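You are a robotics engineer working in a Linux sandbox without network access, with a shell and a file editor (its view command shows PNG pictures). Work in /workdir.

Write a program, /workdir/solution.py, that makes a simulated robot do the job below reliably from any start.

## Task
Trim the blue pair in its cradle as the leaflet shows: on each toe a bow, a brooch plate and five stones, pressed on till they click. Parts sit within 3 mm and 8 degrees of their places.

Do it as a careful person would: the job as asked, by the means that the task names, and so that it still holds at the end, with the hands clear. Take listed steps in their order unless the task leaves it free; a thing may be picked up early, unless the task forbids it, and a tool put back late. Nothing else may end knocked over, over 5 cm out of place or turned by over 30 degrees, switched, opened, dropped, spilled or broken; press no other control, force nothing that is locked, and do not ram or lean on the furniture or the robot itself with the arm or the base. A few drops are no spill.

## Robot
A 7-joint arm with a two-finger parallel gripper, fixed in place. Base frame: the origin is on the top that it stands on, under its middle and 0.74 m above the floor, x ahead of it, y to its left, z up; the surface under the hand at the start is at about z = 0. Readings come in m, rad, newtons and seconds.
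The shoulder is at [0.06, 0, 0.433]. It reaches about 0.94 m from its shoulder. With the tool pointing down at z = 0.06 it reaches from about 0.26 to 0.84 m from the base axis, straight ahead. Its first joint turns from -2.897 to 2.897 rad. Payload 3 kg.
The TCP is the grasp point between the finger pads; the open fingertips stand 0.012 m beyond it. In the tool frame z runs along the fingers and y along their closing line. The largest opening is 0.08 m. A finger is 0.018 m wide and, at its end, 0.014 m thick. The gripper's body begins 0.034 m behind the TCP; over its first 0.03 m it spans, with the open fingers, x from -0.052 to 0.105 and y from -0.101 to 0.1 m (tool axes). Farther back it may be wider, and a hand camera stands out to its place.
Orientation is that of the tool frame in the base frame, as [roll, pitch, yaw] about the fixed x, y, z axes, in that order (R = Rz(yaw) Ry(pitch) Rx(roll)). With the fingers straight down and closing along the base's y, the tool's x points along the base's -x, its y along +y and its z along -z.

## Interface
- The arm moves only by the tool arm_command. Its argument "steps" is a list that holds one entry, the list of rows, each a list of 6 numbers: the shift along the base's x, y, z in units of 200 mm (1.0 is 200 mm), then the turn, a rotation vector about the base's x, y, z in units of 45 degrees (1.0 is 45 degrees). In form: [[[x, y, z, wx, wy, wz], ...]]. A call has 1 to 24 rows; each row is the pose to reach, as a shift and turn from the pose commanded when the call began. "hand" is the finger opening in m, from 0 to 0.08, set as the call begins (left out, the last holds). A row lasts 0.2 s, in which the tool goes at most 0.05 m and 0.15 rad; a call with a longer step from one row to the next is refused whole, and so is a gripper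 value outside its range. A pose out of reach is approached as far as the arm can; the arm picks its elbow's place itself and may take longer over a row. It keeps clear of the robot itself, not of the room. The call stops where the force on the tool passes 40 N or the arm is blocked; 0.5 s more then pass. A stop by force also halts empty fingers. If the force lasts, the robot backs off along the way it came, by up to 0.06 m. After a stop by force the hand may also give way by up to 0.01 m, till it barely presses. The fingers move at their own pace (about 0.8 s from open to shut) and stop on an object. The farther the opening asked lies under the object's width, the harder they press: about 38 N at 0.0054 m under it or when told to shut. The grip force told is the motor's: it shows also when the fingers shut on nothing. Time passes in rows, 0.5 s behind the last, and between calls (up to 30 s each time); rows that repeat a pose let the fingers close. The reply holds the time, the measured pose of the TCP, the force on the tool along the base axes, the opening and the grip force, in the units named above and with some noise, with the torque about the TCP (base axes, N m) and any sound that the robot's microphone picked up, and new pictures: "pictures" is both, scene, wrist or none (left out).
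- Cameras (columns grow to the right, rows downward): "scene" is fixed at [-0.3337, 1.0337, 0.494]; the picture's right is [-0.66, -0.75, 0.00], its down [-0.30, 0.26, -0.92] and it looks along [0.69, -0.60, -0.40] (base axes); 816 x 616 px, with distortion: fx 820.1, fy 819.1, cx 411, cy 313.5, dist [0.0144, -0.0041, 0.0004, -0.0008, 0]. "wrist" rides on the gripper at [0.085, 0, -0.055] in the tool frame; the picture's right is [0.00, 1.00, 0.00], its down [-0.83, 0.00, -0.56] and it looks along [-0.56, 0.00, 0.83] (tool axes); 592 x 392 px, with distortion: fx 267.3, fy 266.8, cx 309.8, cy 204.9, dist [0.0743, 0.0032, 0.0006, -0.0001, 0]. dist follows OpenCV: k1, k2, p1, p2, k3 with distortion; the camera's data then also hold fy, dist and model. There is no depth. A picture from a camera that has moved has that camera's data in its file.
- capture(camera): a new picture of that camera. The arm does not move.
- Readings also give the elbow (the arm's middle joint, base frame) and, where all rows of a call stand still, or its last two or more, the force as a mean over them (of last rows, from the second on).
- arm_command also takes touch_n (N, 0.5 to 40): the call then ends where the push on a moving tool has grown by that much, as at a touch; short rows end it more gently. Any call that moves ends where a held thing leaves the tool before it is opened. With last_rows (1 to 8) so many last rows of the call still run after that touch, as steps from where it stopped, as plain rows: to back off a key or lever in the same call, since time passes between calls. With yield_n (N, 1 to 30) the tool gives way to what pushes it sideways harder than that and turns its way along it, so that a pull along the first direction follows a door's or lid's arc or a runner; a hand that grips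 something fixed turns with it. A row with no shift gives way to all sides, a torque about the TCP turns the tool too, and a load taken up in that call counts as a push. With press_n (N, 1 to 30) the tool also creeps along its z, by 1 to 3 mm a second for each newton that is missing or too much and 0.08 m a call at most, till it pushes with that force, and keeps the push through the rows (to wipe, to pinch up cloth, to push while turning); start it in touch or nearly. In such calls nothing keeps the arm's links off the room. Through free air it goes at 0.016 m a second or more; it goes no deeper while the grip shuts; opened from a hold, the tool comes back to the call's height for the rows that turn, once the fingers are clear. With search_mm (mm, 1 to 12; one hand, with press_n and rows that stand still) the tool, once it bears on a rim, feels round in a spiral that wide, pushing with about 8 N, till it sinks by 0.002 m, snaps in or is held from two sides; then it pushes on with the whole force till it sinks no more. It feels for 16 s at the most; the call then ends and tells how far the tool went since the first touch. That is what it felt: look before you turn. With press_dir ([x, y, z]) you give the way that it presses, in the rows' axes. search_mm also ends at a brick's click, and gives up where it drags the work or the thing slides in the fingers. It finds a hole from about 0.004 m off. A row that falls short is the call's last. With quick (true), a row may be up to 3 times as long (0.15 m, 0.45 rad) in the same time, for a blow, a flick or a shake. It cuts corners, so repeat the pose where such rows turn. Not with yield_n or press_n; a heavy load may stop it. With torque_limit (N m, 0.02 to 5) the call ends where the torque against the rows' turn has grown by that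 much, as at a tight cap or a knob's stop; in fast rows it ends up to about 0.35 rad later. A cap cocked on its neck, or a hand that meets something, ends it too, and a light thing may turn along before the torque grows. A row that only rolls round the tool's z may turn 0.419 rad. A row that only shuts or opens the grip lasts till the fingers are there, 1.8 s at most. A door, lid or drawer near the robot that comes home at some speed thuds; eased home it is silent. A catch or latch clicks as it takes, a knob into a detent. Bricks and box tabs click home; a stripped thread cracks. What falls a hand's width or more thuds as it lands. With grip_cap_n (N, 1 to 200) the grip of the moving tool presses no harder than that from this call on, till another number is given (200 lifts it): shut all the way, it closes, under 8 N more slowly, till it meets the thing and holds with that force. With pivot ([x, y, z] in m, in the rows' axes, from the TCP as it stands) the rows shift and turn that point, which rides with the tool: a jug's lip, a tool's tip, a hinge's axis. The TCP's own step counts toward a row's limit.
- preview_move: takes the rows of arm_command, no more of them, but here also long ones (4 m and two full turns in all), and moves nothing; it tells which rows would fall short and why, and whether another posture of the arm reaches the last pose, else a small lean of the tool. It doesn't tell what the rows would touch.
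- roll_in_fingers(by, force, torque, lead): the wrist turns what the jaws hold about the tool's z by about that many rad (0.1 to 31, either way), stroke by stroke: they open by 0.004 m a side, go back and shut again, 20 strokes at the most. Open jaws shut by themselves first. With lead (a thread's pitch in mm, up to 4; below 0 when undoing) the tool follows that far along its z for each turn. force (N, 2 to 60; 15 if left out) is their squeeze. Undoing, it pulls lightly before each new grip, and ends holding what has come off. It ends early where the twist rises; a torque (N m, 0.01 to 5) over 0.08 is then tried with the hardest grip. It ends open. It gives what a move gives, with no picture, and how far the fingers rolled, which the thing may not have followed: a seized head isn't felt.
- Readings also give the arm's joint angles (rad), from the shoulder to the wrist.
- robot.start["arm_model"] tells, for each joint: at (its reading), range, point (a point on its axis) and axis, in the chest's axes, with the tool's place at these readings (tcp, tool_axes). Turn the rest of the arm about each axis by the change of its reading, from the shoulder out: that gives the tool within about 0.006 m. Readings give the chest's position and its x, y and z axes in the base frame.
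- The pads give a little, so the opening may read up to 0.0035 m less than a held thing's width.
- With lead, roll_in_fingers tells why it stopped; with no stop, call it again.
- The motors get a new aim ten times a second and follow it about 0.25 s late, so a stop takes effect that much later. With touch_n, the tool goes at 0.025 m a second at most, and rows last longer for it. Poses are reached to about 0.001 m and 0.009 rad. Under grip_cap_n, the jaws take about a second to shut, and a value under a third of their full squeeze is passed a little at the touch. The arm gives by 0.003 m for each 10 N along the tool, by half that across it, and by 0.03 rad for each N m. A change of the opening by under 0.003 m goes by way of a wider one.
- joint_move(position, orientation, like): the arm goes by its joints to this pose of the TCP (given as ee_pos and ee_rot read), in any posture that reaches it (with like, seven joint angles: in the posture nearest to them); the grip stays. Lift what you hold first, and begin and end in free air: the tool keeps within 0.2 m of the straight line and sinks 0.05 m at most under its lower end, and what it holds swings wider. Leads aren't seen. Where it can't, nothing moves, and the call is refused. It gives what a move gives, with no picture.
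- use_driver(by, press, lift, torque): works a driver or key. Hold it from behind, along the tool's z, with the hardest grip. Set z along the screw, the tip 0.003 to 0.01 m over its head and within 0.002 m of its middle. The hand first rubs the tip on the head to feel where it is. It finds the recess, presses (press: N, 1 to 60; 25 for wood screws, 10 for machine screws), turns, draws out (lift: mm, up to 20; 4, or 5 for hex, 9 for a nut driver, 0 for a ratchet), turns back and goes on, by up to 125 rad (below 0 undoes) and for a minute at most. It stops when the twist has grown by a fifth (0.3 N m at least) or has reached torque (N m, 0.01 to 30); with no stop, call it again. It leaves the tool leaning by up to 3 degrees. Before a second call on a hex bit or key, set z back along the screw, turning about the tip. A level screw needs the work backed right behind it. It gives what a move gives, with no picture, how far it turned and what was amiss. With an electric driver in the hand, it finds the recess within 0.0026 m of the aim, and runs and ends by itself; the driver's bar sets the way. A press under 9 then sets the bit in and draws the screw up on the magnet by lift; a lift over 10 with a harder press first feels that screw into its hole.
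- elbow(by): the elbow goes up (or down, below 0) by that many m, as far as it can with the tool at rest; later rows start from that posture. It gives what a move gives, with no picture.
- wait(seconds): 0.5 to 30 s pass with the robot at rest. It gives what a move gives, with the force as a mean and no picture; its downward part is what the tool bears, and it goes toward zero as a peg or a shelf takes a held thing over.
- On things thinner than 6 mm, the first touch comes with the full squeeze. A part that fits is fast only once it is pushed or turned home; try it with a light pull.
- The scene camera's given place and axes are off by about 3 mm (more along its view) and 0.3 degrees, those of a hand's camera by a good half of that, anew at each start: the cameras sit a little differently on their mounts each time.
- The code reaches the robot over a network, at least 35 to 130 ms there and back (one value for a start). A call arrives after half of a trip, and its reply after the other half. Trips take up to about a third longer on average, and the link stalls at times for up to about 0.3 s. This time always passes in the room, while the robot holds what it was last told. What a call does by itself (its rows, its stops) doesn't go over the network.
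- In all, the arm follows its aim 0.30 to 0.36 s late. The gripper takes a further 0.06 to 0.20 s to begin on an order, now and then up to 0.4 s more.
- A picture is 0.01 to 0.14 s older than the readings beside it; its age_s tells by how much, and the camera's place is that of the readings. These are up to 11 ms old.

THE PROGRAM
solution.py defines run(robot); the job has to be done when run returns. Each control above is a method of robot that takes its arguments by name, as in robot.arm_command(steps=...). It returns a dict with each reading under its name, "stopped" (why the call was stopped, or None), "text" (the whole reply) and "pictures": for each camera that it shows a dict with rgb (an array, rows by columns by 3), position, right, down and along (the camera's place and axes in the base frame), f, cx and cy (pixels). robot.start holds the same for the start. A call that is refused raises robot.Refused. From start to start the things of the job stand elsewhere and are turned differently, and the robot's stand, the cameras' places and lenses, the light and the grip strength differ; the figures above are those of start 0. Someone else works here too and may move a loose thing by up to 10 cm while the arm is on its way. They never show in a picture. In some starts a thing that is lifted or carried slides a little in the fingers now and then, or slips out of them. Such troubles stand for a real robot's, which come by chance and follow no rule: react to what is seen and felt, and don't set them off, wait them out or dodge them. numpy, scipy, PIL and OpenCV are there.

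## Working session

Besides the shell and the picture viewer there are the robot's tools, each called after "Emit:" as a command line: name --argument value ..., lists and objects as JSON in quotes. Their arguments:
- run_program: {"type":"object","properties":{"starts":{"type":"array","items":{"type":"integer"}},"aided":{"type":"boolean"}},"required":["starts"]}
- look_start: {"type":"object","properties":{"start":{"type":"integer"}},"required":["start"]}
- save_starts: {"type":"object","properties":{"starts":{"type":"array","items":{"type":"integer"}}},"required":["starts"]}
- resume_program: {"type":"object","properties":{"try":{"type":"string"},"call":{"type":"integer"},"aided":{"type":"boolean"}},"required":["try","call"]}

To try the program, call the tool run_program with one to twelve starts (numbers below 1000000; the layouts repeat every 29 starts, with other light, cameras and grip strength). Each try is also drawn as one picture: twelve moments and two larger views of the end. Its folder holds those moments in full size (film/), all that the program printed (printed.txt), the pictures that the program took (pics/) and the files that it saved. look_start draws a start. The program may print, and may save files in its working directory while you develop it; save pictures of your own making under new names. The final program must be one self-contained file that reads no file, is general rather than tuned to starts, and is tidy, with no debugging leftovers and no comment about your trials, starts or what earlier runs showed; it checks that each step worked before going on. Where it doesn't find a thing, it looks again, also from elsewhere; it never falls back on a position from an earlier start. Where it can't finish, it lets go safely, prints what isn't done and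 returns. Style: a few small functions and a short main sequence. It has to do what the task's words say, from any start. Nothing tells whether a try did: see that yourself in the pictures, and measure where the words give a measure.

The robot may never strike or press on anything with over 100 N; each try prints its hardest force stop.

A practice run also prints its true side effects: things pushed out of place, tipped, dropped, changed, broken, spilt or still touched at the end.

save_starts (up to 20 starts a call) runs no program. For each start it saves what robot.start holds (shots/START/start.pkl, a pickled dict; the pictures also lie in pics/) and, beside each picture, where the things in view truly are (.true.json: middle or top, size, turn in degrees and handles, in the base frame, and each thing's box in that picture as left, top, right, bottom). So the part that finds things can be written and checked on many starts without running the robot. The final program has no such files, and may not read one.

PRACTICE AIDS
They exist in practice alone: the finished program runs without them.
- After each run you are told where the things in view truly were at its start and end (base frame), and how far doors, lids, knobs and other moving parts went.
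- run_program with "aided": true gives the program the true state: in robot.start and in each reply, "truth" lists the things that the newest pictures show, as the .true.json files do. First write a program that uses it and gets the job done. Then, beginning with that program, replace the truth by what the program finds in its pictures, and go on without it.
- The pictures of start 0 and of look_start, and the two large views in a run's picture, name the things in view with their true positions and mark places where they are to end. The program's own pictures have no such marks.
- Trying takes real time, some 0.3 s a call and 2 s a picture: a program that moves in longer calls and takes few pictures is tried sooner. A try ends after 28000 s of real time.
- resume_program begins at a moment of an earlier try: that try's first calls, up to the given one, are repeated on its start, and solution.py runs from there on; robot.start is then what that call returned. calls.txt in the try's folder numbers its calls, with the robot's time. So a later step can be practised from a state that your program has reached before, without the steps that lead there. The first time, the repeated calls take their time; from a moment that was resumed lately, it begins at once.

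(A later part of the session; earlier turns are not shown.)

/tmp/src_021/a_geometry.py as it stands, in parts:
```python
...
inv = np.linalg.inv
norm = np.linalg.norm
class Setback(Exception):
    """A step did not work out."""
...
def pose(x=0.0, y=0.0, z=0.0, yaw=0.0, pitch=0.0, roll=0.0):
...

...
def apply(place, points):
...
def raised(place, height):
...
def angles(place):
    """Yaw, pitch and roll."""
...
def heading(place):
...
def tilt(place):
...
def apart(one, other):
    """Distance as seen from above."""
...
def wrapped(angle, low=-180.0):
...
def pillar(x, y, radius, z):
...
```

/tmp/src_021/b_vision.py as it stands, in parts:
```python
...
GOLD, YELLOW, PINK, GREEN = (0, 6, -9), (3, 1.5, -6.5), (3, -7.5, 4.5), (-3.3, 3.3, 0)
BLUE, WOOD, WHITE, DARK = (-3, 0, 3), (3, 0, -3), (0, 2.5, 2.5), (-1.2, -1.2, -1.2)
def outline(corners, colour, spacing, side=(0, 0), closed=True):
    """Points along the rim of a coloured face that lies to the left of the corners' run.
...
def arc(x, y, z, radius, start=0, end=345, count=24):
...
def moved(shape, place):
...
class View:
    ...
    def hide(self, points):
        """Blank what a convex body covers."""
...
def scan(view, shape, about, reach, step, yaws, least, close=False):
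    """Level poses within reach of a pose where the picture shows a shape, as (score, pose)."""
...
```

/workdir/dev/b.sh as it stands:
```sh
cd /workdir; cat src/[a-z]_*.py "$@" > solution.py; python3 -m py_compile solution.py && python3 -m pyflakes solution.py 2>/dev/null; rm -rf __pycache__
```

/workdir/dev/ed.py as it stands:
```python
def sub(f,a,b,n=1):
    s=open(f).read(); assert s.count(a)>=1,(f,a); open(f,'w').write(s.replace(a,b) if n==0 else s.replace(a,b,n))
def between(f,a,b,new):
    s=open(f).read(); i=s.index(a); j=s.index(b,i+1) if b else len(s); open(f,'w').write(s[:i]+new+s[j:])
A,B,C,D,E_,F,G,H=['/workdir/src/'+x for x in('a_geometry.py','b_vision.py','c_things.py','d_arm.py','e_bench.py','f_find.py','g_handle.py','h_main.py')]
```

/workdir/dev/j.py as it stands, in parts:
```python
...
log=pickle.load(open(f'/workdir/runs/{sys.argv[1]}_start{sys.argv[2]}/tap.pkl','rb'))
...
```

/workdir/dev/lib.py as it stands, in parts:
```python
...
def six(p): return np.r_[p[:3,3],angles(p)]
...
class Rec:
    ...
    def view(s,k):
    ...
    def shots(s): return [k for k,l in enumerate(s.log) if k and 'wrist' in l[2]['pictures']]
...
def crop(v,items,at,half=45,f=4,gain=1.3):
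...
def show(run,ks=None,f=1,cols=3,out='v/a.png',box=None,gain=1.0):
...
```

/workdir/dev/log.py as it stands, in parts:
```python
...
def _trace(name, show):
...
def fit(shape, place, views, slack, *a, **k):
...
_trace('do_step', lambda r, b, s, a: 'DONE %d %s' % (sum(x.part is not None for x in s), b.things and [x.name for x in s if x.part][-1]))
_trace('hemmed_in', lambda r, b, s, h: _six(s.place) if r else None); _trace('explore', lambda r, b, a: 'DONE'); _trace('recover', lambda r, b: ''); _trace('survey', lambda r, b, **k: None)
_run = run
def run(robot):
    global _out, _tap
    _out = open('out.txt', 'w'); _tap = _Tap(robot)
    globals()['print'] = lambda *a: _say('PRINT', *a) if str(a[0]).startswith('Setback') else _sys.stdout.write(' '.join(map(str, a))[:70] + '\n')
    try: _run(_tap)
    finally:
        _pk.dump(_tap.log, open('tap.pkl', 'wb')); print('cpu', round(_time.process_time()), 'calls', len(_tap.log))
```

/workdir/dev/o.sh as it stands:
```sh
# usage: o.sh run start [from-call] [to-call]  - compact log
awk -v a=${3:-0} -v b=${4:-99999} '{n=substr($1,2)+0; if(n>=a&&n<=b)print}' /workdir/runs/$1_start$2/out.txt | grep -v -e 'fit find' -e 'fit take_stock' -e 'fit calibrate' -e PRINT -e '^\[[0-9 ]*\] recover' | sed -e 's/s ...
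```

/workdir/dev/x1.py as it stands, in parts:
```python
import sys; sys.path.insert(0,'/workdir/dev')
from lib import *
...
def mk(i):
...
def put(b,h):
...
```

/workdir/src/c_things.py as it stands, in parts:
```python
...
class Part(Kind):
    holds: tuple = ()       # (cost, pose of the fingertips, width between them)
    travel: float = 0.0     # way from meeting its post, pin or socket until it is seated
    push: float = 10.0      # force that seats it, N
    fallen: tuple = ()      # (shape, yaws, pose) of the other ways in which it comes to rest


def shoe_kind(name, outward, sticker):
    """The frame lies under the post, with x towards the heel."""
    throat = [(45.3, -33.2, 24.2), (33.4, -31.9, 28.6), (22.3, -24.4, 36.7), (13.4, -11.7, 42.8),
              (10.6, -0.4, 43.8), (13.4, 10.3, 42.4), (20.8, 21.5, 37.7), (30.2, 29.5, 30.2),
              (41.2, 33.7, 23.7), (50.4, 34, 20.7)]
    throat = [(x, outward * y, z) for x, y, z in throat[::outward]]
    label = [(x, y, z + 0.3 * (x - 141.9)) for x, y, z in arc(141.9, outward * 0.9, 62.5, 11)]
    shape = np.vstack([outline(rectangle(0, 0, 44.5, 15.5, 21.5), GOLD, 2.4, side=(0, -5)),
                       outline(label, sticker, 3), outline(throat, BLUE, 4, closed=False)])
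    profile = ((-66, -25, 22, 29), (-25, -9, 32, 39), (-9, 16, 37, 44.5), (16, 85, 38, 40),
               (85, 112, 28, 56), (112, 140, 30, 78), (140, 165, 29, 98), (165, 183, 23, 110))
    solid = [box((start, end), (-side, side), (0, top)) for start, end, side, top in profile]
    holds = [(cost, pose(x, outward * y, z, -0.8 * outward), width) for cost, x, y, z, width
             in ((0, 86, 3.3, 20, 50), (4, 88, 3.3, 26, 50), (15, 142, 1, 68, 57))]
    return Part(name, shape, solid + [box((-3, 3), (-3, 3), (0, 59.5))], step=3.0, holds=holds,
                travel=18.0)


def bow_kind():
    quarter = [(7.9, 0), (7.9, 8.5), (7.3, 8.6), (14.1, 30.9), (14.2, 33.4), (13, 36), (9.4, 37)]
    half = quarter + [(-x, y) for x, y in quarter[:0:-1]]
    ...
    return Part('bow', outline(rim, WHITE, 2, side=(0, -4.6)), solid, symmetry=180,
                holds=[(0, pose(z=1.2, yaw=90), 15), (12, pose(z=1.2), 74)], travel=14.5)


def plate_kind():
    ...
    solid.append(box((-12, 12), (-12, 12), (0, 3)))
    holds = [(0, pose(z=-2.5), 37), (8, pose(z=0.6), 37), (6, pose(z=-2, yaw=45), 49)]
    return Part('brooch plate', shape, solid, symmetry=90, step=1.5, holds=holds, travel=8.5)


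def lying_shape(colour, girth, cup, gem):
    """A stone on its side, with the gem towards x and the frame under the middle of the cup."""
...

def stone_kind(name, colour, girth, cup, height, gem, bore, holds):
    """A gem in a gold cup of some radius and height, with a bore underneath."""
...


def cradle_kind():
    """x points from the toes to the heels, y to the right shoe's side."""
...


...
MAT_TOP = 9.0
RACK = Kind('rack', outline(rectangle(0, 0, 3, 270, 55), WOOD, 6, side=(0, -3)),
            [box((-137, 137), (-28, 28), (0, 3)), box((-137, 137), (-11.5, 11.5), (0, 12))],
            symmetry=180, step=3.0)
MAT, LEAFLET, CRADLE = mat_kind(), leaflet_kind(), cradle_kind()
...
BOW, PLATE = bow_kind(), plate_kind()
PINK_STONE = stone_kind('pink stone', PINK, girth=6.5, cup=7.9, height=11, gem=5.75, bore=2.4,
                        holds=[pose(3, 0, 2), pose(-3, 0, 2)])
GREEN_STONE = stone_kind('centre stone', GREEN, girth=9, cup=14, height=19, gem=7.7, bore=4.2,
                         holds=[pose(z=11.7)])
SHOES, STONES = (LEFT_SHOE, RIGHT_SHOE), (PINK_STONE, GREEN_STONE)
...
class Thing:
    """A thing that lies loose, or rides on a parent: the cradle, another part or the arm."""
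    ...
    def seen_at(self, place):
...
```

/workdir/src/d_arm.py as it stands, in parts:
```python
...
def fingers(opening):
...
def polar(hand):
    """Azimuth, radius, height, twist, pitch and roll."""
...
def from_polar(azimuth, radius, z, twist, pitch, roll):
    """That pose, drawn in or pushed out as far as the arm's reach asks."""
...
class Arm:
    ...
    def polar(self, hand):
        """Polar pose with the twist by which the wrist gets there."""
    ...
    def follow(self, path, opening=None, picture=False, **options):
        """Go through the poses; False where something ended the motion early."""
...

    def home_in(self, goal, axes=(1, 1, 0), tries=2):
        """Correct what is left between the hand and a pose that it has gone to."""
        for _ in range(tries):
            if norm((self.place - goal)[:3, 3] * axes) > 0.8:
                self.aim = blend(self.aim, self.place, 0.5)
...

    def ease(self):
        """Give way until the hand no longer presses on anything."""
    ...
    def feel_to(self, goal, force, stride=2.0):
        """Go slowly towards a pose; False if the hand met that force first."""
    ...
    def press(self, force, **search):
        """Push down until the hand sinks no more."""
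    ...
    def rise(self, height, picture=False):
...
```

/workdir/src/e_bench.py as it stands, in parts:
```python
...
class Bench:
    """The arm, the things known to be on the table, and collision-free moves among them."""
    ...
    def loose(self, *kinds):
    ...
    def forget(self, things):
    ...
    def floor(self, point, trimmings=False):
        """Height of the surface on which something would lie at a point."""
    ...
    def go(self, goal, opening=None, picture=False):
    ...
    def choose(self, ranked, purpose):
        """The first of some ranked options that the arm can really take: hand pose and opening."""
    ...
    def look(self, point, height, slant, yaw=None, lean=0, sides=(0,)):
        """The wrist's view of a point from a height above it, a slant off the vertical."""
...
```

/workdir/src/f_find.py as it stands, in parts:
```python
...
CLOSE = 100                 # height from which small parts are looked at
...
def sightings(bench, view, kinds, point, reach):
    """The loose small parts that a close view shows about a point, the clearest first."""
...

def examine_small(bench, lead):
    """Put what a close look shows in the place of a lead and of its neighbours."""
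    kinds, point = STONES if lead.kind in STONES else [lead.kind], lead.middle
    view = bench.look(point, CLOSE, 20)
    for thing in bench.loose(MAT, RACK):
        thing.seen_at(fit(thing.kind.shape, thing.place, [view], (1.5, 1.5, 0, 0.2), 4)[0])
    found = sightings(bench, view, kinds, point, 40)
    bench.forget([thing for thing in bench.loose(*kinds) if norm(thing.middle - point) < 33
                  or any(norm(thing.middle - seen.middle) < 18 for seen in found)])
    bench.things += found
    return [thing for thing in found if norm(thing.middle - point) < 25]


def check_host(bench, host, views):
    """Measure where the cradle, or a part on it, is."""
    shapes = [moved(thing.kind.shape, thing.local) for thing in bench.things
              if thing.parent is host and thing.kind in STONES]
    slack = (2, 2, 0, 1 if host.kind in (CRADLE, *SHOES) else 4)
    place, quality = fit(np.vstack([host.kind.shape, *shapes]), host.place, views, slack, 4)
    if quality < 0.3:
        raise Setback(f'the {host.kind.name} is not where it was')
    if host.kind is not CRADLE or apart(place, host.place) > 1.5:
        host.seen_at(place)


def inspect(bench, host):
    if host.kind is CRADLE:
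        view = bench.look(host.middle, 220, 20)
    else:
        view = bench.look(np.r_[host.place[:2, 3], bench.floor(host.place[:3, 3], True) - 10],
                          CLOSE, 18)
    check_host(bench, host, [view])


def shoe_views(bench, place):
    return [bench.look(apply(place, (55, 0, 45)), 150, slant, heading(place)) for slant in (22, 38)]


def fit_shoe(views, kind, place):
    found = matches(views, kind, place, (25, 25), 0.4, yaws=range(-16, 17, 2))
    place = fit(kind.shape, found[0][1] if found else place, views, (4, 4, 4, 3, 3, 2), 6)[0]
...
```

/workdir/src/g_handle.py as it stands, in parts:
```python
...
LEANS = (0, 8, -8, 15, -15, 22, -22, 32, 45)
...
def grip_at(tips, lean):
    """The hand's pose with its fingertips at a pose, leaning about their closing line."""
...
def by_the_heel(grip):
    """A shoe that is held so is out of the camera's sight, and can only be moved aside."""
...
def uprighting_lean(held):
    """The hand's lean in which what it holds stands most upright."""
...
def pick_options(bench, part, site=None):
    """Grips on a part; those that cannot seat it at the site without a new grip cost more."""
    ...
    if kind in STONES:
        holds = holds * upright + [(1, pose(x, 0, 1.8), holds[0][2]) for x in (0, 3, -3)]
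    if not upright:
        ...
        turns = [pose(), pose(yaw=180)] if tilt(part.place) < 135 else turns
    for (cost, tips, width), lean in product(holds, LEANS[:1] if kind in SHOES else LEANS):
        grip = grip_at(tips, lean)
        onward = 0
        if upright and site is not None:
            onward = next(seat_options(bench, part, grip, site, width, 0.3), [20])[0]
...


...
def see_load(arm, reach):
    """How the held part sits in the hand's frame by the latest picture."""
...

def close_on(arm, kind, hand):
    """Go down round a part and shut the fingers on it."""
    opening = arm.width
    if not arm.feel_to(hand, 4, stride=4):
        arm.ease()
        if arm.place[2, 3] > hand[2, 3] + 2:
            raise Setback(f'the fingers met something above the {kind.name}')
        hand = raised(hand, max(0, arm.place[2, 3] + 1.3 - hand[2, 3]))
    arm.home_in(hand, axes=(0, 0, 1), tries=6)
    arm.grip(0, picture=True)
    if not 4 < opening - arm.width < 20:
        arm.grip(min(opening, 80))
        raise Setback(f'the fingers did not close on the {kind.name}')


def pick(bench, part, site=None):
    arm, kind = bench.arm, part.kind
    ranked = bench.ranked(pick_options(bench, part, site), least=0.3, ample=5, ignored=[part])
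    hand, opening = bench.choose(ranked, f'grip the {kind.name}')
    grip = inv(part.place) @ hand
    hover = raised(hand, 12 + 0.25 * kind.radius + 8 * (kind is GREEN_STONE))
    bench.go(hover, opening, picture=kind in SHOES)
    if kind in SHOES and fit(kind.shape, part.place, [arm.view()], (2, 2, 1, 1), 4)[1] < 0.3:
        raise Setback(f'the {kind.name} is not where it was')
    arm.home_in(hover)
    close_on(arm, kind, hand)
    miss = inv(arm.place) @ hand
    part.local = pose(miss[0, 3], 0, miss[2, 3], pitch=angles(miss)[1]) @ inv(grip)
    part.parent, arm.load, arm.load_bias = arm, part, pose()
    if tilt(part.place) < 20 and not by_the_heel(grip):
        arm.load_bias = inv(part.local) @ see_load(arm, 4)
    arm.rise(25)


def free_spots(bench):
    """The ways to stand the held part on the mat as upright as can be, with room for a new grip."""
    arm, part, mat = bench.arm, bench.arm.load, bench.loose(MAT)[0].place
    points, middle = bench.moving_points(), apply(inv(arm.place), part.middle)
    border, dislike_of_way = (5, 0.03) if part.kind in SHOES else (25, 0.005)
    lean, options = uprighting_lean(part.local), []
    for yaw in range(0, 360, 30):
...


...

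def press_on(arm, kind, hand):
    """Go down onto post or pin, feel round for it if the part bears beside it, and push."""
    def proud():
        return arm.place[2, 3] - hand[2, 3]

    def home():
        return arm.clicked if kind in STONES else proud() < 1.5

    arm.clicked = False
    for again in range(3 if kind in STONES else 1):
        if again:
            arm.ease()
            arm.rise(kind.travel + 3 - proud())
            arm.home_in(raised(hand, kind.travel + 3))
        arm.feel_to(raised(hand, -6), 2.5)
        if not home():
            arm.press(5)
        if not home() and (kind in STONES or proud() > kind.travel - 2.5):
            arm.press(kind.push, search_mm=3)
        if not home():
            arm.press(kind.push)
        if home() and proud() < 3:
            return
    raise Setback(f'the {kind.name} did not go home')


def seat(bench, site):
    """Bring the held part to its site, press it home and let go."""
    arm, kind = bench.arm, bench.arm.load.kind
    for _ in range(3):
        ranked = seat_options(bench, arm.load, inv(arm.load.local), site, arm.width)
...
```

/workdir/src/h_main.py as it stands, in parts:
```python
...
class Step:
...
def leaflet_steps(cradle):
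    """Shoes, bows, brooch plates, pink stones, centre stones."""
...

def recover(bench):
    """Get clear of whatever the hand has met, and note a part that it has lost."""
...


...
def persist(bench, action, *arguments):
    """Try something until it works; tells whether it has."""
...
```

View /workdir/v/a.png

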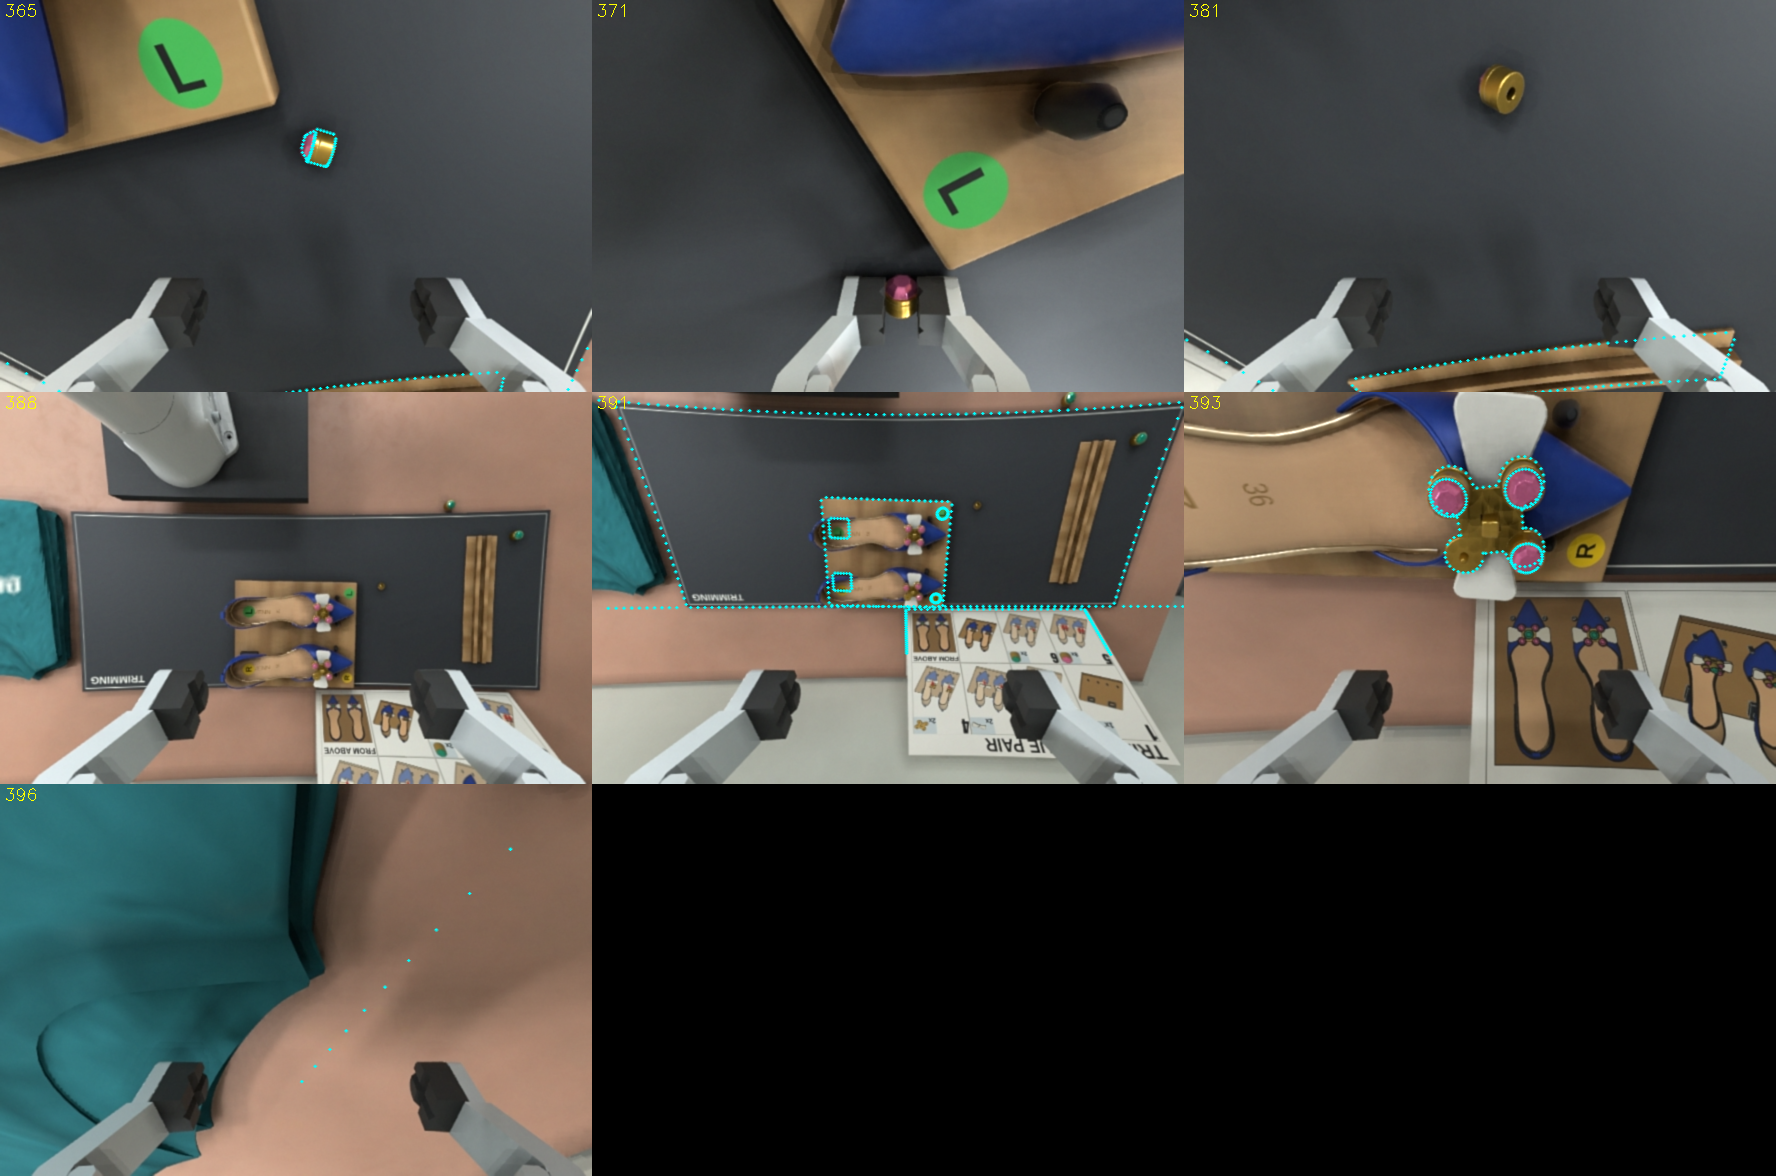

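```bash
cd /workdir; W=200 sh dev/o.sh 023 57 95 146 | grep -v -e 'fit fit' | cut -c1-200; python3 dev/j.py 023 57 134 143 | cut -c1-200; python3 - <<'E'
import sys; sys.path.insert(0,'dev')
from lib import *
r=Rec('023_start57'); ks=[k for k in r.shots() if 130<k<166]; print(ks)
for k in ks: print(k,six(r.view(k).hand),[(t['centre'],t['yaw'],t.get('tilt')) for t in r.log[k][2]['truth'] if 'plate' in t['name']])
show('023_start57',[136,142],f=2,cols=2,gain=1.3,box=(100,50,520,392))
E
```

```text
[99 237]    fit see_load [0.6,0.3,-0.2,0.2,-0.7,-0.0] q0.75
[100 239] pick ([-0.0,-0.5,13.2,-90.0,-0.0,0.0],'w',14.7,'polar',[31.0,760.0,60.0,14.0,0.0,0.0],'grip',43.1) 
[102 243]    fit see_load [0.0,0.1,-0.1,0.0,0.0,-0.0] q0.74
[102 243] press_on bow goal z 85.2 off [0.4,-0.7]
[103 245]     . touch [] z 99.2 F [0.8,0.6,-0.1] w 0.0147
[104 247]     .  [] z 89.5 F [0.0,0.5,1.1] w 0.0147
[105 249]     .  [] z 85.1 F [-3.0,-0.1,5.1] w 0.0147
[106 251]     .  [] z 85.1 F [-1.9,-0.2,6.1] w 0.0147
[109 255] seat ([483.2,33.9,72.0,-45.0,0.0,0.0],'hand',[483.4,34.0,85.2,44.8,-0.2,-0.0],'twist',40) 
[110 257]    fit verify_trimming [0.2,0.5,0.0,-0.1,0.0,0.0] q0.94
[110 257] verify_trimming [-0.2,-0.5,45.0,179.9,0.0,0.0] 
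[110 257] do_step DONE 3 bow on the left shoe (2s)
[112 260]    fit check_host [-0.2,-0.0,0.0,0.3,0.0,0.0] q0.98
[114 264] sightings [('bow',[761.7,340.8,24.0],0,1.98)] 
[114 264] locate ('bow',[761.7,340.8,21.0,135.0,0.0,0.0]) 
[120 273]    fit see_load [1.0,0.3,0.3,-0.2,-0.4,-0.0] q0.66
[121 275] pick ([0.0,-0.8,14.7,-90.0,-8.1,0.0],'w',14.9,'polar',[26.0,781.0,60.0,19.0,-8.0,0.0],'grip',42.6) 
[124 279]    fit see_load [-0.4,-0.0,0.2,0.0,0.1,0.1] q0.66
[126 282] press_on bow goal z 86.7 off [0.7,-0.2]
[127 284]     . touch [] z 102.2 F [-0.5,-0.8,-0.4] w 0.0149
[128 286]     .  [] z 101.1 F [-1.7,-1.5,3.2] w 0.0149
[129 289]     . stopped in row 6: it sank and bears again,or is held from two sides;  ['the tool went since the first touch: [-0.0016,-0.0005,-0.0144]'] z 86.4 F [1.2,-0.9,1.4] w 0.0149
[131 291] seat ([560.5,112.2,72.0,-44.3,0.0,0.0],'hand',[560.2,112.6,86.3,45.9,-8.2,-0.1],'twist',35) 
[132 294]    fit verify_trimming [0.5,0.1,0.0,0.2,0.0,0.0] q0.95
[132 294] verify_trimming [-0.5,-0.1,45.0,-179.8,0.0,0.0] 
[132 294] do_step DONE 4 bow on the right shoe (3s)
[134 296]    fit check_host [0.0,-0.1,0.0,0.1,0.0,0.0] q0.94
[136 301] sightings [('brooc',[814.9,287.9,23.6],0,1.7)] 
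[136 301] locate ('brooch plate',[814.9,287.9,21.0,45.5,0.0,0.0]) 
[143 313] SETBACK in pick the fingers did not close on the brooch plate
134 arm_c 6 {'hand': 0.08} 296.1 q [0.09, 0.44, 0.05, 2.47, -0.1, 0.23, -0.55] [519.2, 71.4, 122.0] F [0.1, 0.8, 0.5] w 0.0794  
135 preview 17 every row is in reach
136 arm_c 19 {'hand': 0.08} 300.9 q [0.22, 1.36, 0.39, 0.85, -0.46, 1.0, -2.05] [770.0, 311.5, 69.6] F [0.8, 0.8, 0.6] w 0.0794  
137 preview 17 every row is in reach
138 preview 17 every row is in reach
139 arm_c 19 {'hand': 0.052} 306.9 q [0.24, 1.39, 0.21, 0.88, -0.12, 0.66, -0.46] [816.0, 288.9, 54.3] F [0.4, 0.1, -0.5] w 0.0518  
140 arm_c 3 {} 308.3 q [0.24, 1.38, 0.21, 0.9, -0.12, 0.64, -0.45] [815.5, 288.2, 53.2] F [1.2, 1.2, 0.6] w 0.0518  
141 arm_c 5 {'touch_n': 4} 310.0 q [0.24, 1.44, 0.21, 0.84, -0.12, 0.64, -0.46] [814.2, 288.1, 35.6] F [0.0, 0.0, 0.4] w 0.0518  
142 arm_c 2 {'hand': 0.0} 311.5 q [0.24, 1.44, 0.21, 0.84, -0.12, 0.64, -0.46] [814.2, 288.1, 35.9] F [0.7, -0.9, 1.4] w 0.0257  
143 arm_c 2 {'hand': 0.0518} 313.1 q [0.24, 1.44, 0.21, 0.83, -0.12, 0.64, -0.46] [814.1, 288.0, 35.2] F [-0.5, -0.6, 0.8] w 0.0515  
[132, 134, 136, 142, 150, 153, 155, 158, 164]
132 [560.5 112.7 137.2  45.9  -8.2  -0.1] [([0.815, 0.288, 0.025], -135.0, 0), ([0.868, 0.235, 0.025], -135.0, 0)]
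134 [519.2  71.4 122.   45.    0.   -0.2] [([0.815, 0.288, 0.025], -135.0, 0), ([0.868, 0.235, 0.025], -135.0, 0)]
136 [770.  311.5  69.6 150.1   0.2   0.2] [([0.815, 0.288, 0.025], -135.0, 0), ([0.868, 0.235, 0.025], -135.0, 0)]
142 [814.2 288.1  35.9  45.5 -15.1  -0.2] [([0.813, 0.287, 0.025], -134.0, 0), ([0.868, 0.235, 0.025], -135.0, 0)]
150 [541.8  60.6 509.5 -45.   30.   -0.1] [([0.81, 0.29, 0.025], -134.0, 0), ([0.865, 0.239, 0.025], -135.0, 0)]
153 [556.8  44.1 526.9 -45.   14.   -0. ] [([0.81, 0.29, 0.025], -134.0, 0), ([0.865, 0.239, 0.025], -135.0, 0)]
155 [519.2  -1.  119.7 -45.   -0.1  -0. ] [([0.81, 0.29, 0.025], -134.0, 0), ([0.865, 0.239, 0.025], -135.0, 0)]
158 [776.7 323.8  72.2 134.6   0.1   0.3] [([0.81, 0.29, 0.025], -134.0, 0), ([0.865, 0.239, 0.025], -135.0, 0)]
164 [809.9 292.2  35.9  46.1 -15.3  -0. ] [([0.809, 0.291, 0.025], -134.0, 0), ([0.865, 0.239, 0.025], -135.0, 0)]
```

View /workdir/v/a.png

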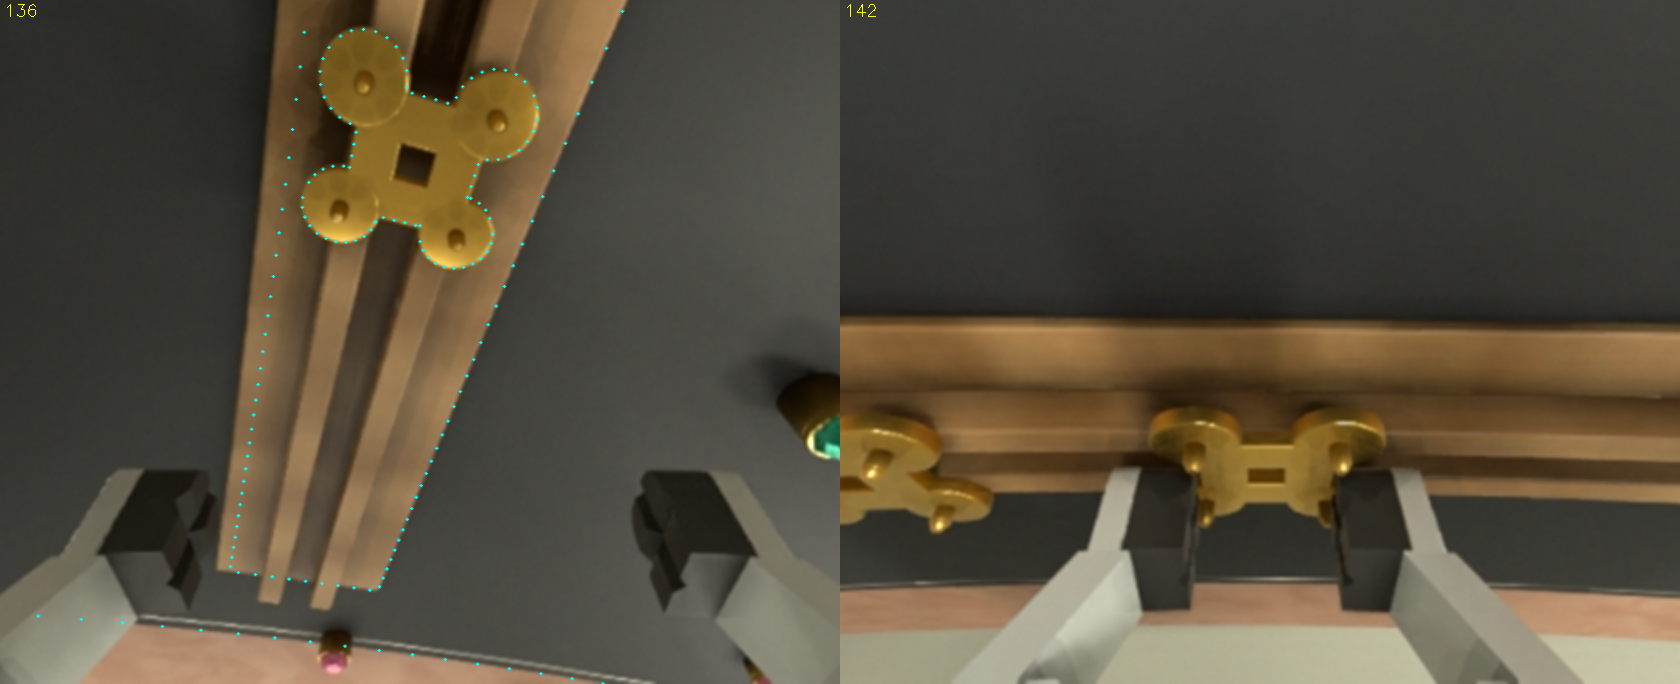

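```bash
cd /workdir; W=200 sh dev/o.sh 023 34 168 204 | grep -v -e joint_move -e take_stock | cut -c1-170; python3 - <<'E'
import sys; sys.path.insert(0,'dev')
from lib import *
# fit bow and plate yaw in the last close pictures of finished runs, against the truth
for run in ('023_start50','023_start40','023_start34','023_start45','023_start56','023_start38'):
    r=Rec(run); n=0
    for k in r.shots()[::-1]:
        f=[x for x in r.log[k][1].get('fits',[]) if x[0]=='check_host' and abs(x[3][2,3]-78)<2]
        if not f: continue
        v=r.view(k); v.eye=f[0][5]
        for pts in fingers(80): v.hide(apply(v.hand,pts))
        T=r.log[k][2]['truth']; near=lambda nm: min((t for t in T if nm in t['name']),key=lambda t:norm(1000*np.array(t['centre'])-f[0][3][:3,3]))
        cy=[t for t in r.truth if 'cradle' in t['name']][0]['yaw']+90
        b,p=near('bow'),near('plate'); site=pose(*f[0][3][:2,3],72,cy)
        c=scan(v,BOW.shape,site,(3,3),1.5,range(-16,17,2),0.1,close=True)
        P,q=fit(BOW.shape,c[0][1] if c else site,[v],(2,2,0,5),3)
        P1,q1=fit(BOW.shape,site,[v],(1,1,0,10),6)
        w=lambda a,s:(a+s/2)%s-s/2
        print(run[-2:],k,'bow true',w(b['yaw']+90-cy,180),'scan+fit',round(w(heading(P)-cy,180),1),round(q,2),'fit',round(w(heading(P1)-cy,180),1),round(q1,2),'| plate true',w(p['yaw']-cy,90),'fit',round(w(heading(f[0][3])-cy,90),1),round(f[0][4],2),'from',round(w(heading(f[0][2])-cy,90),1))
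        n+=1
        if n>=4: break
E
```

```text
[168 384] sightings [('brooc',[446.2,630.1,23.6],0,1.84)] 
[168 384] locate ('brooch plate',[446.2,630.1,21.0,0.1,0.0,0.0]) 
[172 393]    fit see_load [-0.3,0.5,0.9,0.1,-0.7,-0.1] q0.74
[173 395]     . stopped in row 5: the held thing left the tool; the commanded pose is  [] z 55.8 F [-0.2,0.3,0.4] w 0.0
[173 395] SETBACK in pick the arm was stopped: stopped in row 5: the held thing left the tool; the commanded pose is now the measured one
[185 437]    fit check_host [-0.4,-0.9,0.0,-0.0,0.0,0.0] q1.00
[187 441] sightings [('brooc',[438.3,630.9,23.6],0,1.85)] 
[187 441] locate ('brooch plate',[438.3,630.9,21.0,89.6,0.0,0.0]) 
[193 451]    fit see_load [1.6,0.6,0.0,-0.2,0.6,0.1] q0.77
[194 452] pick ([-0.0,0.2,9.7,-90.0,0.2,0.0],'w',36.8,'polar',[59.0,735.0,56.0,-60.0,0.0,-0.0],'grip',32.9) 
[196 457]    fit see_load [0.0,0.0,-0.0,-0.0,-0.2,-0.2] q0.82
[197 459] press_on brooch plate goal z 87.8 off [-0.4,0.4]
[198 460]     . touch [] z 96.9 F [0.8,-0.9,-0.1] w 0.0368
[199 462]     .  [] z 96.2 F [0.8,-2.7,5.0] w 0.0368
[200 466]     . stopped in row 6: it sank and bears again,or is held from two sides;  ['the tool went since the first touch: [0.0005,0.001,-0.0086]'] z 87.4 F [0.3,-0.3,1
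[202 468] seat ([317.8,326.0,78.1,-179.1,0.0,0.0],'hand',[317.9,326.6,87.4,90.6,0.3,-0.1],'twist',14) 
[203 471]    fit verify_trimming [0.3,-1.5,0.0,-0.4,0.0,0.0] q0.96
[203 471] verify_trimming [0.3,-1.5,6.0,-0.4,0.0,0.0] 
[203 471] do_step DONE 6 brooch plate on the right shoe (25s)
50 432 bow true -5.0 scan+fit -4.6 0.61 fit -4.6 0.61 | plate true 1.0 fit 1.4 0.81 from 4.5
50 404 bow true 9.0 scan+fit 9.7 0.58 fit 9.7 0.58 | plate true 6.0 fit 6.4 0.8 from -1.9
50 386 bow true -10.0 scan+fit -10.0 0.55 fit -7.8 0.38 | plate true 4.0 fit 4.5 0.6 from 4.1
50 372 bow true -10.0 scan+fit -10.1 0.59 fit -7.2 0.42 | plate true 4.0 fit 4.1 0.69 from 5.1
40 332 bow true 0.0 scan+fit 0.2 0.59 fit 0.2 0.59 | plate true -7.0 fit -7.2 0.81 from -8.4
40 311 bow true 8.0 scan+fit 8.4 0.65 fit 8.4 0.63 | plate true -3.0 fit -2.6 0.8 from -0.4
40 294 bow true 0.0 scan+fit 0.2 0.58 fit 0.2 0.57 | plate true -8.0 fit -8.4 0.81 from -4.2
40 273 bow true 0.0 scan+fit -0.1 0.54 fit -0.1 0.54 | plate true -4.0 fit -4.2 0.82 from -1.8
34 426 bow true -1.0 scan+fit -1.4 0.57 fit -1.5 0.55 | plate true 0.0 fit -0.2 0.82 from -1.8
34 401 bow true -1.0 scan+fit -1.5 0.57 fit -1.5 0.55 | plate true -10.0 fit -10.0 0.82 from -9.9
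34 379 bow true -1.0 scan+fit -0.8 0.59 fit -0.8 0.6 | plate true -2.0 fit -1.8 0.85 from -1.3
34 362 bow true -1.0 scan+fit -1.2 0.59 fit -1.2 0.59 | plate true -1.0 fit -1.3 0.81 from -0.8
45 315 bow true 6.0 scan+fit 6.2 0.56 fit 6.2 0.56 | plate true 8.0 fit 8.0 0.83 from 1.4
45 297 bow true 0.0 scan+fit -0.3 0.54 fit -0.3 0.54 | plate true -1.0 fit -1.4 0.82 from -0.2
45 277 bow true 0.0 scan+fit 0.3 0.54 fit 0.3 0.54 | plate true 1.0 fit 1.4 0.84 from 1.0
45 259 bow true 1.0 scan+fit 0.5 0.55 fit 0.5 0.54 | plate true 1.0 fit 1.0 0.85 from -0.7
56 370 bow true -4.0 scan+fit 2.1 0.36 fit -3.9 0.61 | plate true -6.0 fit -6.1 0.84 from -2.3
56 340 bow true 0.0 scan+fit -0.5 0.56 fit -0.5 0.57 | plate true -1.0 fit -1.3 0.84 from -0.5
56 319 bow true -3.0 scan+fit -2.9 0.58 fit -2.9 0.57 | plate true -2.0 fit -2.3 0.85 from -1.9
56 303 bow true -3.0 scan+fit -3.2 0.55 fit -3.2 0.54 | plate true -2.0 fit -1.9 0.87 from 0.1
38 393 bow true 1.0 scan+fit 6.0 0.41 fit 1.2 0.53 | plate true 3.0 fit 3.3 0.82 from 4.8
38 371 bow true 2.0 scan+fit 2.2 0.59 fit 2.2 0.58 | plate true -3.0 fit -2.7 0.82 from -5.0
38 351 bow true 1.0 scan+fit 1.0 0.59 fit 1.0 0.59 | plate true 5.0 fit 4.8 0.79 from 4.9
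38 337 bow true 1.0 scan+fit 1.0 0.59 fit 1.0 0.57 | plate true 5.0 fit 4.9 0.84 from 7.3
```

```bash
cd /workdir; python3 - <<'E'
import sys; sys.path.insert(0,'/workdir/dev')
from ed import *
sub(C,"# (cost, pose of the fingertips, width between them)","# (cost, pose of the fingertips, width between them, greatest lean)")
sub(C,"-0.8 * outward), width) for cost","-0.8 * outward), width, 0) for cost")
sub(C,"holds=[(0, pose(z=1.2, yaw=90), 15), (12, pose(z=1.2), 74)], travel=14.5)","holds=[(0, pose(z=1.2, yaw=90), 15, 22), (12, pose(z=1.2), 74, 15)], travel=14.5)")
sub(C,"holds = [(0, pose(z=-2.5), 37), (8, pose(z=0.6), 37), (6, pose(z=-2, yaw=45), 49)]","holds = [(0, pose(z=-2.5), 37, 0), (8, pose(z=0.6), 37, 0), (6, pose(z=-3, yaw=45), 49, 32)]")
between(C,"def stone_kind(","def cradle_kind",'''def upturned_shape(girth, cup, bore, rest):
    """A stone that rests on its gem and shows its bore."""
    rim = arc(0, 0, 0, girth, -83, 83, 12) + arc(0, 0, cup, girth, 97, 263, 12)
    return np.vstack([outline(apply(rest, run)[::-1], colour, girth / 4)
                      for run, colour in ((rim, GOLD), (arc(0, 0, 0, bore, 0, 330, 12), DARK))])


def stone_kind(name, colour, girth, cup, height, gem, bore, travel, holds):
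    """A gem in a gold cup of some radius and height, with a bore underneath."""
    girdle = outline(arc(0, 0, cup, gem, 0, 350, 36), colour, gem, side=(-0.15 * gem, 0.38 * gem))
    on_head = np.vstack([outline(arc(0, 0, height, girth), GOLD, girth, side=(0, -cup)),
                         outline(arc(0, 0, height, bore), DARK, bore)])
    on_facet = pose(-0.37 * cup, 0, 0.73 * girth + 0.68 * cup, pitch=133)
    yaws = range(0, 360, 15)
    fallen = [(lying_shape(colour, girth, cup, gem), yaws, pose(-cup / 2, 0, girth, pitch=90)),
              (upturned_shape(girth, cup, bore, on_facet), yaws, on_facet),
              (on_head, [0], pose(z=height, pitch=180))]
    return Part(name, girdle, [pillar(0, 0, girth, (0, height))], symmetry=15, step=gem / 4,
                holds=[(0, tips, 2 * girth, 45) for tips in holds], travel=travel, push=20.0,
                fallen=fallen)


''')
sub(C,"""bore=2.4,
                        holds=""","""bore=2.4,
                        travel=4.5, holds=""")
sub(C,"""bore=4.2,
                         holds=""","""bore=4.2,
                         travel=7.0, holds=""")
sub(D,'''def home_in(self, goal, axes=(1, 1, 0), tries=2):''','''def home_in(self, goal, weights=(1, 1, 0), tries=2):''')
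sub(D,"[:3, 3] * axes) > 0.8","[:3, 3] * weights) > 0.8")
between(F,"def examine_small(","def inspect(",'''def examine_small(bench, lead):
    """Put what a close look shows in the place of a lead and of its neighbours.

    Off the mat, where unknown things may stand, the hand keeps high until a part has shown.
    """
    kinds, point = STONES if lead.kind in STONES else [lead.kind], lead.middle
    for height in [1.7 * CLOSE] * (bench.floor(point) < MAT_TOP) + [CLOSE]:
        view = bench.look(point, height, 20)
        for thing in bench.loose(MAT, RACK):
            thing.seen_at(fit(thing.kind.shape, thing.place, [view], (1.5, 1.5, 0, 0.2), 4)[0])
        found = sightings(bench, view, kinds, point, 40)
        if not found:
            break
    bench.forget([thing for thing in bench.loose(*kinds) if norm(thing.middle - point) < 33
                  or any(norm(thing.middle - seen.middle) < 18 for seen in found)])
    bench.things += found
    return [thing for thing in found if norm(thing.middle - point) < 25]


def askew(bench, part):
    """How far a bow or plate is turned on its post."""
    return wrapped(4 * (heading(part.place) - heading(bench.loose(CRADLE)[0].place))) / 4


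def check_host(bench, host, views):
    """Measure where the cradle, or a part on it, is."""
    shape = np.vstack([host.kind.shape] + [moved(thing.kind.shape, thing.local)
                                           for thing in bench.things
                                           if thing.parent is host and thing.kind in STONES])
    on_post = host.kind in (BOW, PLATE)
    yaws = np.array([-8, 0, 8]) - askew(bench, host) if on_post else [0]
    place, quality = max((fit(shape, host.place @ pose(yaw=yaw), views, (2, 2, 0, 1 + 3 * on_post), 4)
                          for yaw in yaws), key=lambda found: found[1])
    if quality < 0.3:
        raise Setback(f'the {host.kind.name} is not where it was')
    if host.kind is not CRADLE or apart(place, host.place) > 1.5:
        host.seen_at(place)


''')
sub(G,"holds = holds * upright + [(1, pose(x, 0, 1.8), holds[0][2]) for x in (0, 3, -3)]","holds = holds * upright + [(1, pose(x, 0, 1.8), *holds[0][2:]) for x in (0, 3, -3)]")
sub(G,"""    for (cost, tips, width), lean in product(holds, LEANS[:1] if kind in SHOES else LEANS):
        grip = grip_at(tips, lean)
        onward = 0
""","""    for (cost, tips, width, steepest), lean in product(holds, LEANS):
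        if abs(lean) > steepest:
            continue
        grip, onward = grip_at(tips, lean), 0
""")
between(G,"def close_on(","def free_spots(",'''def close_on(arm, kind, hand):
    """Go down round a part and shut the fingers on it."""
    opening = arm.width
    if not arm.feel_to(hand, 4, stride=4):
        arm.ease()
        if arm.place[2, 3] > hand[2, 3] + 2:
            raise Setback(f'the fingers met something above the {kind.name}')
        hand = raised(hand, max(0, arm.place[2, 3] + 1 - hand[2, 3]))
    arm.home_in(hand, weights=(0, 0, 1.3), tries=6)
    arm.grip(0, picture=True)
    if not 4 < opening - arm.width < 20:
        arm.grip(min(opening, 80))
        raise Setback(f'the fingers did not close on the {kind.name}')


def take_hold(bench, part, site=None):
    """Grip a part where it is; gives the pose that the hand aimed at."""
    arm, kind = bench.arm, part.kind
    ranked = bench.ranked(pick_options(bench, part, site), least=0.3, ample=5, ignored=[part])
    hand, opening = bench.choose(ranked, f'grip the {kind.name}')
    hover = raised(hand, 12 + 0.25 * kind.radius + 8 * (kind is GREEN_STONE or bool(part.parent)))
    bench.go(hover, opening, picture=kind in SHOES)
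    if kind in SHOES and fit(kind.shape, part.place, [arm.view()], (2, 2, 1, 1), 4)[1] < 0.3:
        raise Setback(f'the {kind.name} is not where it was')
    arm.home_in(hover)
    close_on(arm, kind, hand)
    return hand


def pick(bench, part, site=None):
    arm, hand = bench.arm, take_hold(bench, part, site)
    grip, miss = inv(part.place) @ hand, inv(arm.place) @ hand
    part.local = pose(miss[0, 3], 0, miss[2, 3], pitch=angles(miss)[1]) @ inv(grip)
    part.parent, arm.load, arm.load_bias = arm, part, pose()
    if tilt(part.place) < 20 and not by_the_heel(grip):
        arm.load_bias = inv(part.local) @ see_load(arm, 4)
    arm.rise(25)


def turn_square(bench, part, lift):
    """Turn a bow or plate square on its post, lifted a little off what it lies on."""
    arm = bench.arm
    goal = raised(part.place @ pose(yaw=-askew(bench, part)), lift)
    take_hold(bench, part)
    arm.follow([goal @ inv(part.place) @ arm.aim] * 3)
    arm.grip(min(80, arm.width + 10))
    arm.rise(40)


''')
between(G,"def press_on(","def seat(",'''def press_on(arm, kind, hand):
    """Go down onto post or pin and push. If the part bears beside it, try anew, then feel round."""
    def proud():
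        return arm.place[2, 3] - hand[2, 3]

    def perched():
        return proud() > kind.travel - 2.5 and not arm.clicked

    def home():
        return arm.clicked if kind in STONES else proud() < 1.5

    arm.clicked = False
    arm.feel_to(raised(hand, -6), 2.5)
    for _ in range(3):
        if perched():
            arm.travel([raised(hand, proud() + 3)])
            arm.feel_to(raised(hand, -6), 2.5)
    if not home():
        arm.press(5)
    if perched():
        arm.press(10, search_mm=3)
    if not home():
        arm.press(kind.push)
    if not home():
        arm.ease()
    if not home() or proud() > 3:
        raise Setback(f'the {kind.name} did not go home')


''')
sub(H,"def recover(",'''def straighten(bench, parts, lift, attempt):
    """Turn back the bows and plates that have turned on their posts as the stones went on."""
    for part in parts:
        for turns_left in (2, 1, 0):
            inspect(bench, part)
            if abs(askew(bench, part)) < 3.5 + attempt / 3:
                break
            if not turns_left:
                raise Setback(f'a {part.kind.name} stays askew')
            turn_square(bench, part, lift)


def recover(''')
between(H,"def run(robot)",None,'''def trim(bench, steps):
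    """Take the steps, and square the trimmings before and after the centre stones; True if done."""
    for stage, lift in ((steps[:-2], 1.2), (steps, 0.0)):
        while any(step.part is None for step in stage):
            if not persist(bench, do_step, stage):
                return False
        square = persist(bench, straighten, [step.part for step in steps[2:6]], lift)
    return square


def run(robot):
    bench, cradle, done = Bench(robot), Step('cradle', CRADLE), False
    steps = leaflet_steps(cradle)
    if persist(bench, explore):
        cradle.part = bench.loose(CRADLE)[0]
        persist(bench, make_room, [Thing(step.kind, step.slot, cradle.part) for step in steps[:2]])
        done = trim(bench, steps)
    persist(bench, retire)
    undone = [step.name for step in steps if step.part is None] or ['squaring bows and plates']
    print('Both shoes are trimmed.' if done else 'Not done: ' + ', '.join(undone))


''')
L='/workdir/dev/log.py'
sub(L,"_trace('hemmed_in'","_trace('turn_square', lambda r, b, p, l: (p.kind.name, round(askew(b, p), 1))); _trace('straighten', lambda r, b, P, l, a: [round(askew(b, p), 1) for p in P])\n_trace('hemmed_in'")
E
sh dev/b.sh dev/log.py; cat > dev/z6.py <<'E'
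import sys; sys.path.insert(0,'/workdir/dev')
from x1 import *
# tipped stone in 023_start37:381
r=Rec('023_start37'); b,F=mk(8); v=r.view(381); v.eye=r.log[381][1]['fits'][0][5]
for pts in fingers(80): v.hide(apply(v.hand,pts))
t=time.time(); f=sightings(b.__class__.__new__(b.__class__) if 0 else (b.forget(b.loose(*STONES)) or b),v,STONES,np.array([316,385,14.]),40)
print([(x.kind.name,x.middle,round(tilt(x.place)),round(x.score,2)) for x in f],time.time()-t)
x=f[0]; sh,_,rest=x.kind.fallen[1]; cv2.imwrite('/workdir/v/a.png',crop(v,[(sh,x.place@inv(rest))],x.middle,40,8)[...,::-1])
put(b,from_polar(50,450,200,45,0,0)); b.things.append(x)
o=next(b.ranked(pick_options(b,x),0.3,5,ignored=[x])); held=inv(o[1])@x.place; print(o[0],six(o[1]),tilt(pose(pitch=uprighting_lean(held))@held))
# far plates, and turning holds
for i in (28,27,0):
    b,F=mk(i); cr=b.loose(CRADLE)[0]; cst=Step('c',CRADLE); cst.part=cr; S=leaflet_steps(cst); b.forget(b.loose(*SHOES,BOW))
    P=b.loose(PLATE); b.things.append(Thing(RACK,F@pose(338,apply(inv(F),P[0].place[:3,3])[1],9)))
    for s in S[:4]: s.part=Thing(s.kind,s.slot,s.host.part); b.things.append(s.part)
    for p in P:
        put(b,from_polar(20,450,200,45,0,0)); o=next(b.ranked(pick_options(b,p,S[4].site),0.3,5,ignored=[p]),None)
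        print(i,'plate r',round(polar(p.place)[1]),o and (round(o[0]),six(inv(p.place)@o[1]),o[2]))
    for s in S[4:]: s.part=Thing(s.kind,s.slot@pose(yaw=8*(s.kind is PLATE)),s.host.part); b.things.append(s.part)
    for s in S[2:6]:
        o=next(b.ranked(pick_options(b,s.part),0.3,5,ignored=[s.part]),None); print('  ',s.name,round(askew(b,s.part)),o and (round(o[0]),six(inv(s.part.place)@o[1]),o[2]))
E
python3 dev/z6.py
```

```text
[('pink stone', array([310.7, 373.2,  15.4]), 133, np.float64(1.93))] 0.47002100944519043/workdir/dev/lib.py:8: RuntimeWarning: invalid value encountered in cast
  im=np.ascontiguousarray(np.clip(up(view.rgb,f)*gain,0,255).astype(np.uint8))
Traceback (most recent call last):
  File "/workdir/dev/z6.py", line 10, in <module>
    o=next(b.ranked(pick_options(b,x),0.3,5,ignored=[x])); held=inv(o[1])@x.place; print(o[0],six(o[1]),tilt(pose(pitch=uprighting_lean(held))@held))
StopIteration
```

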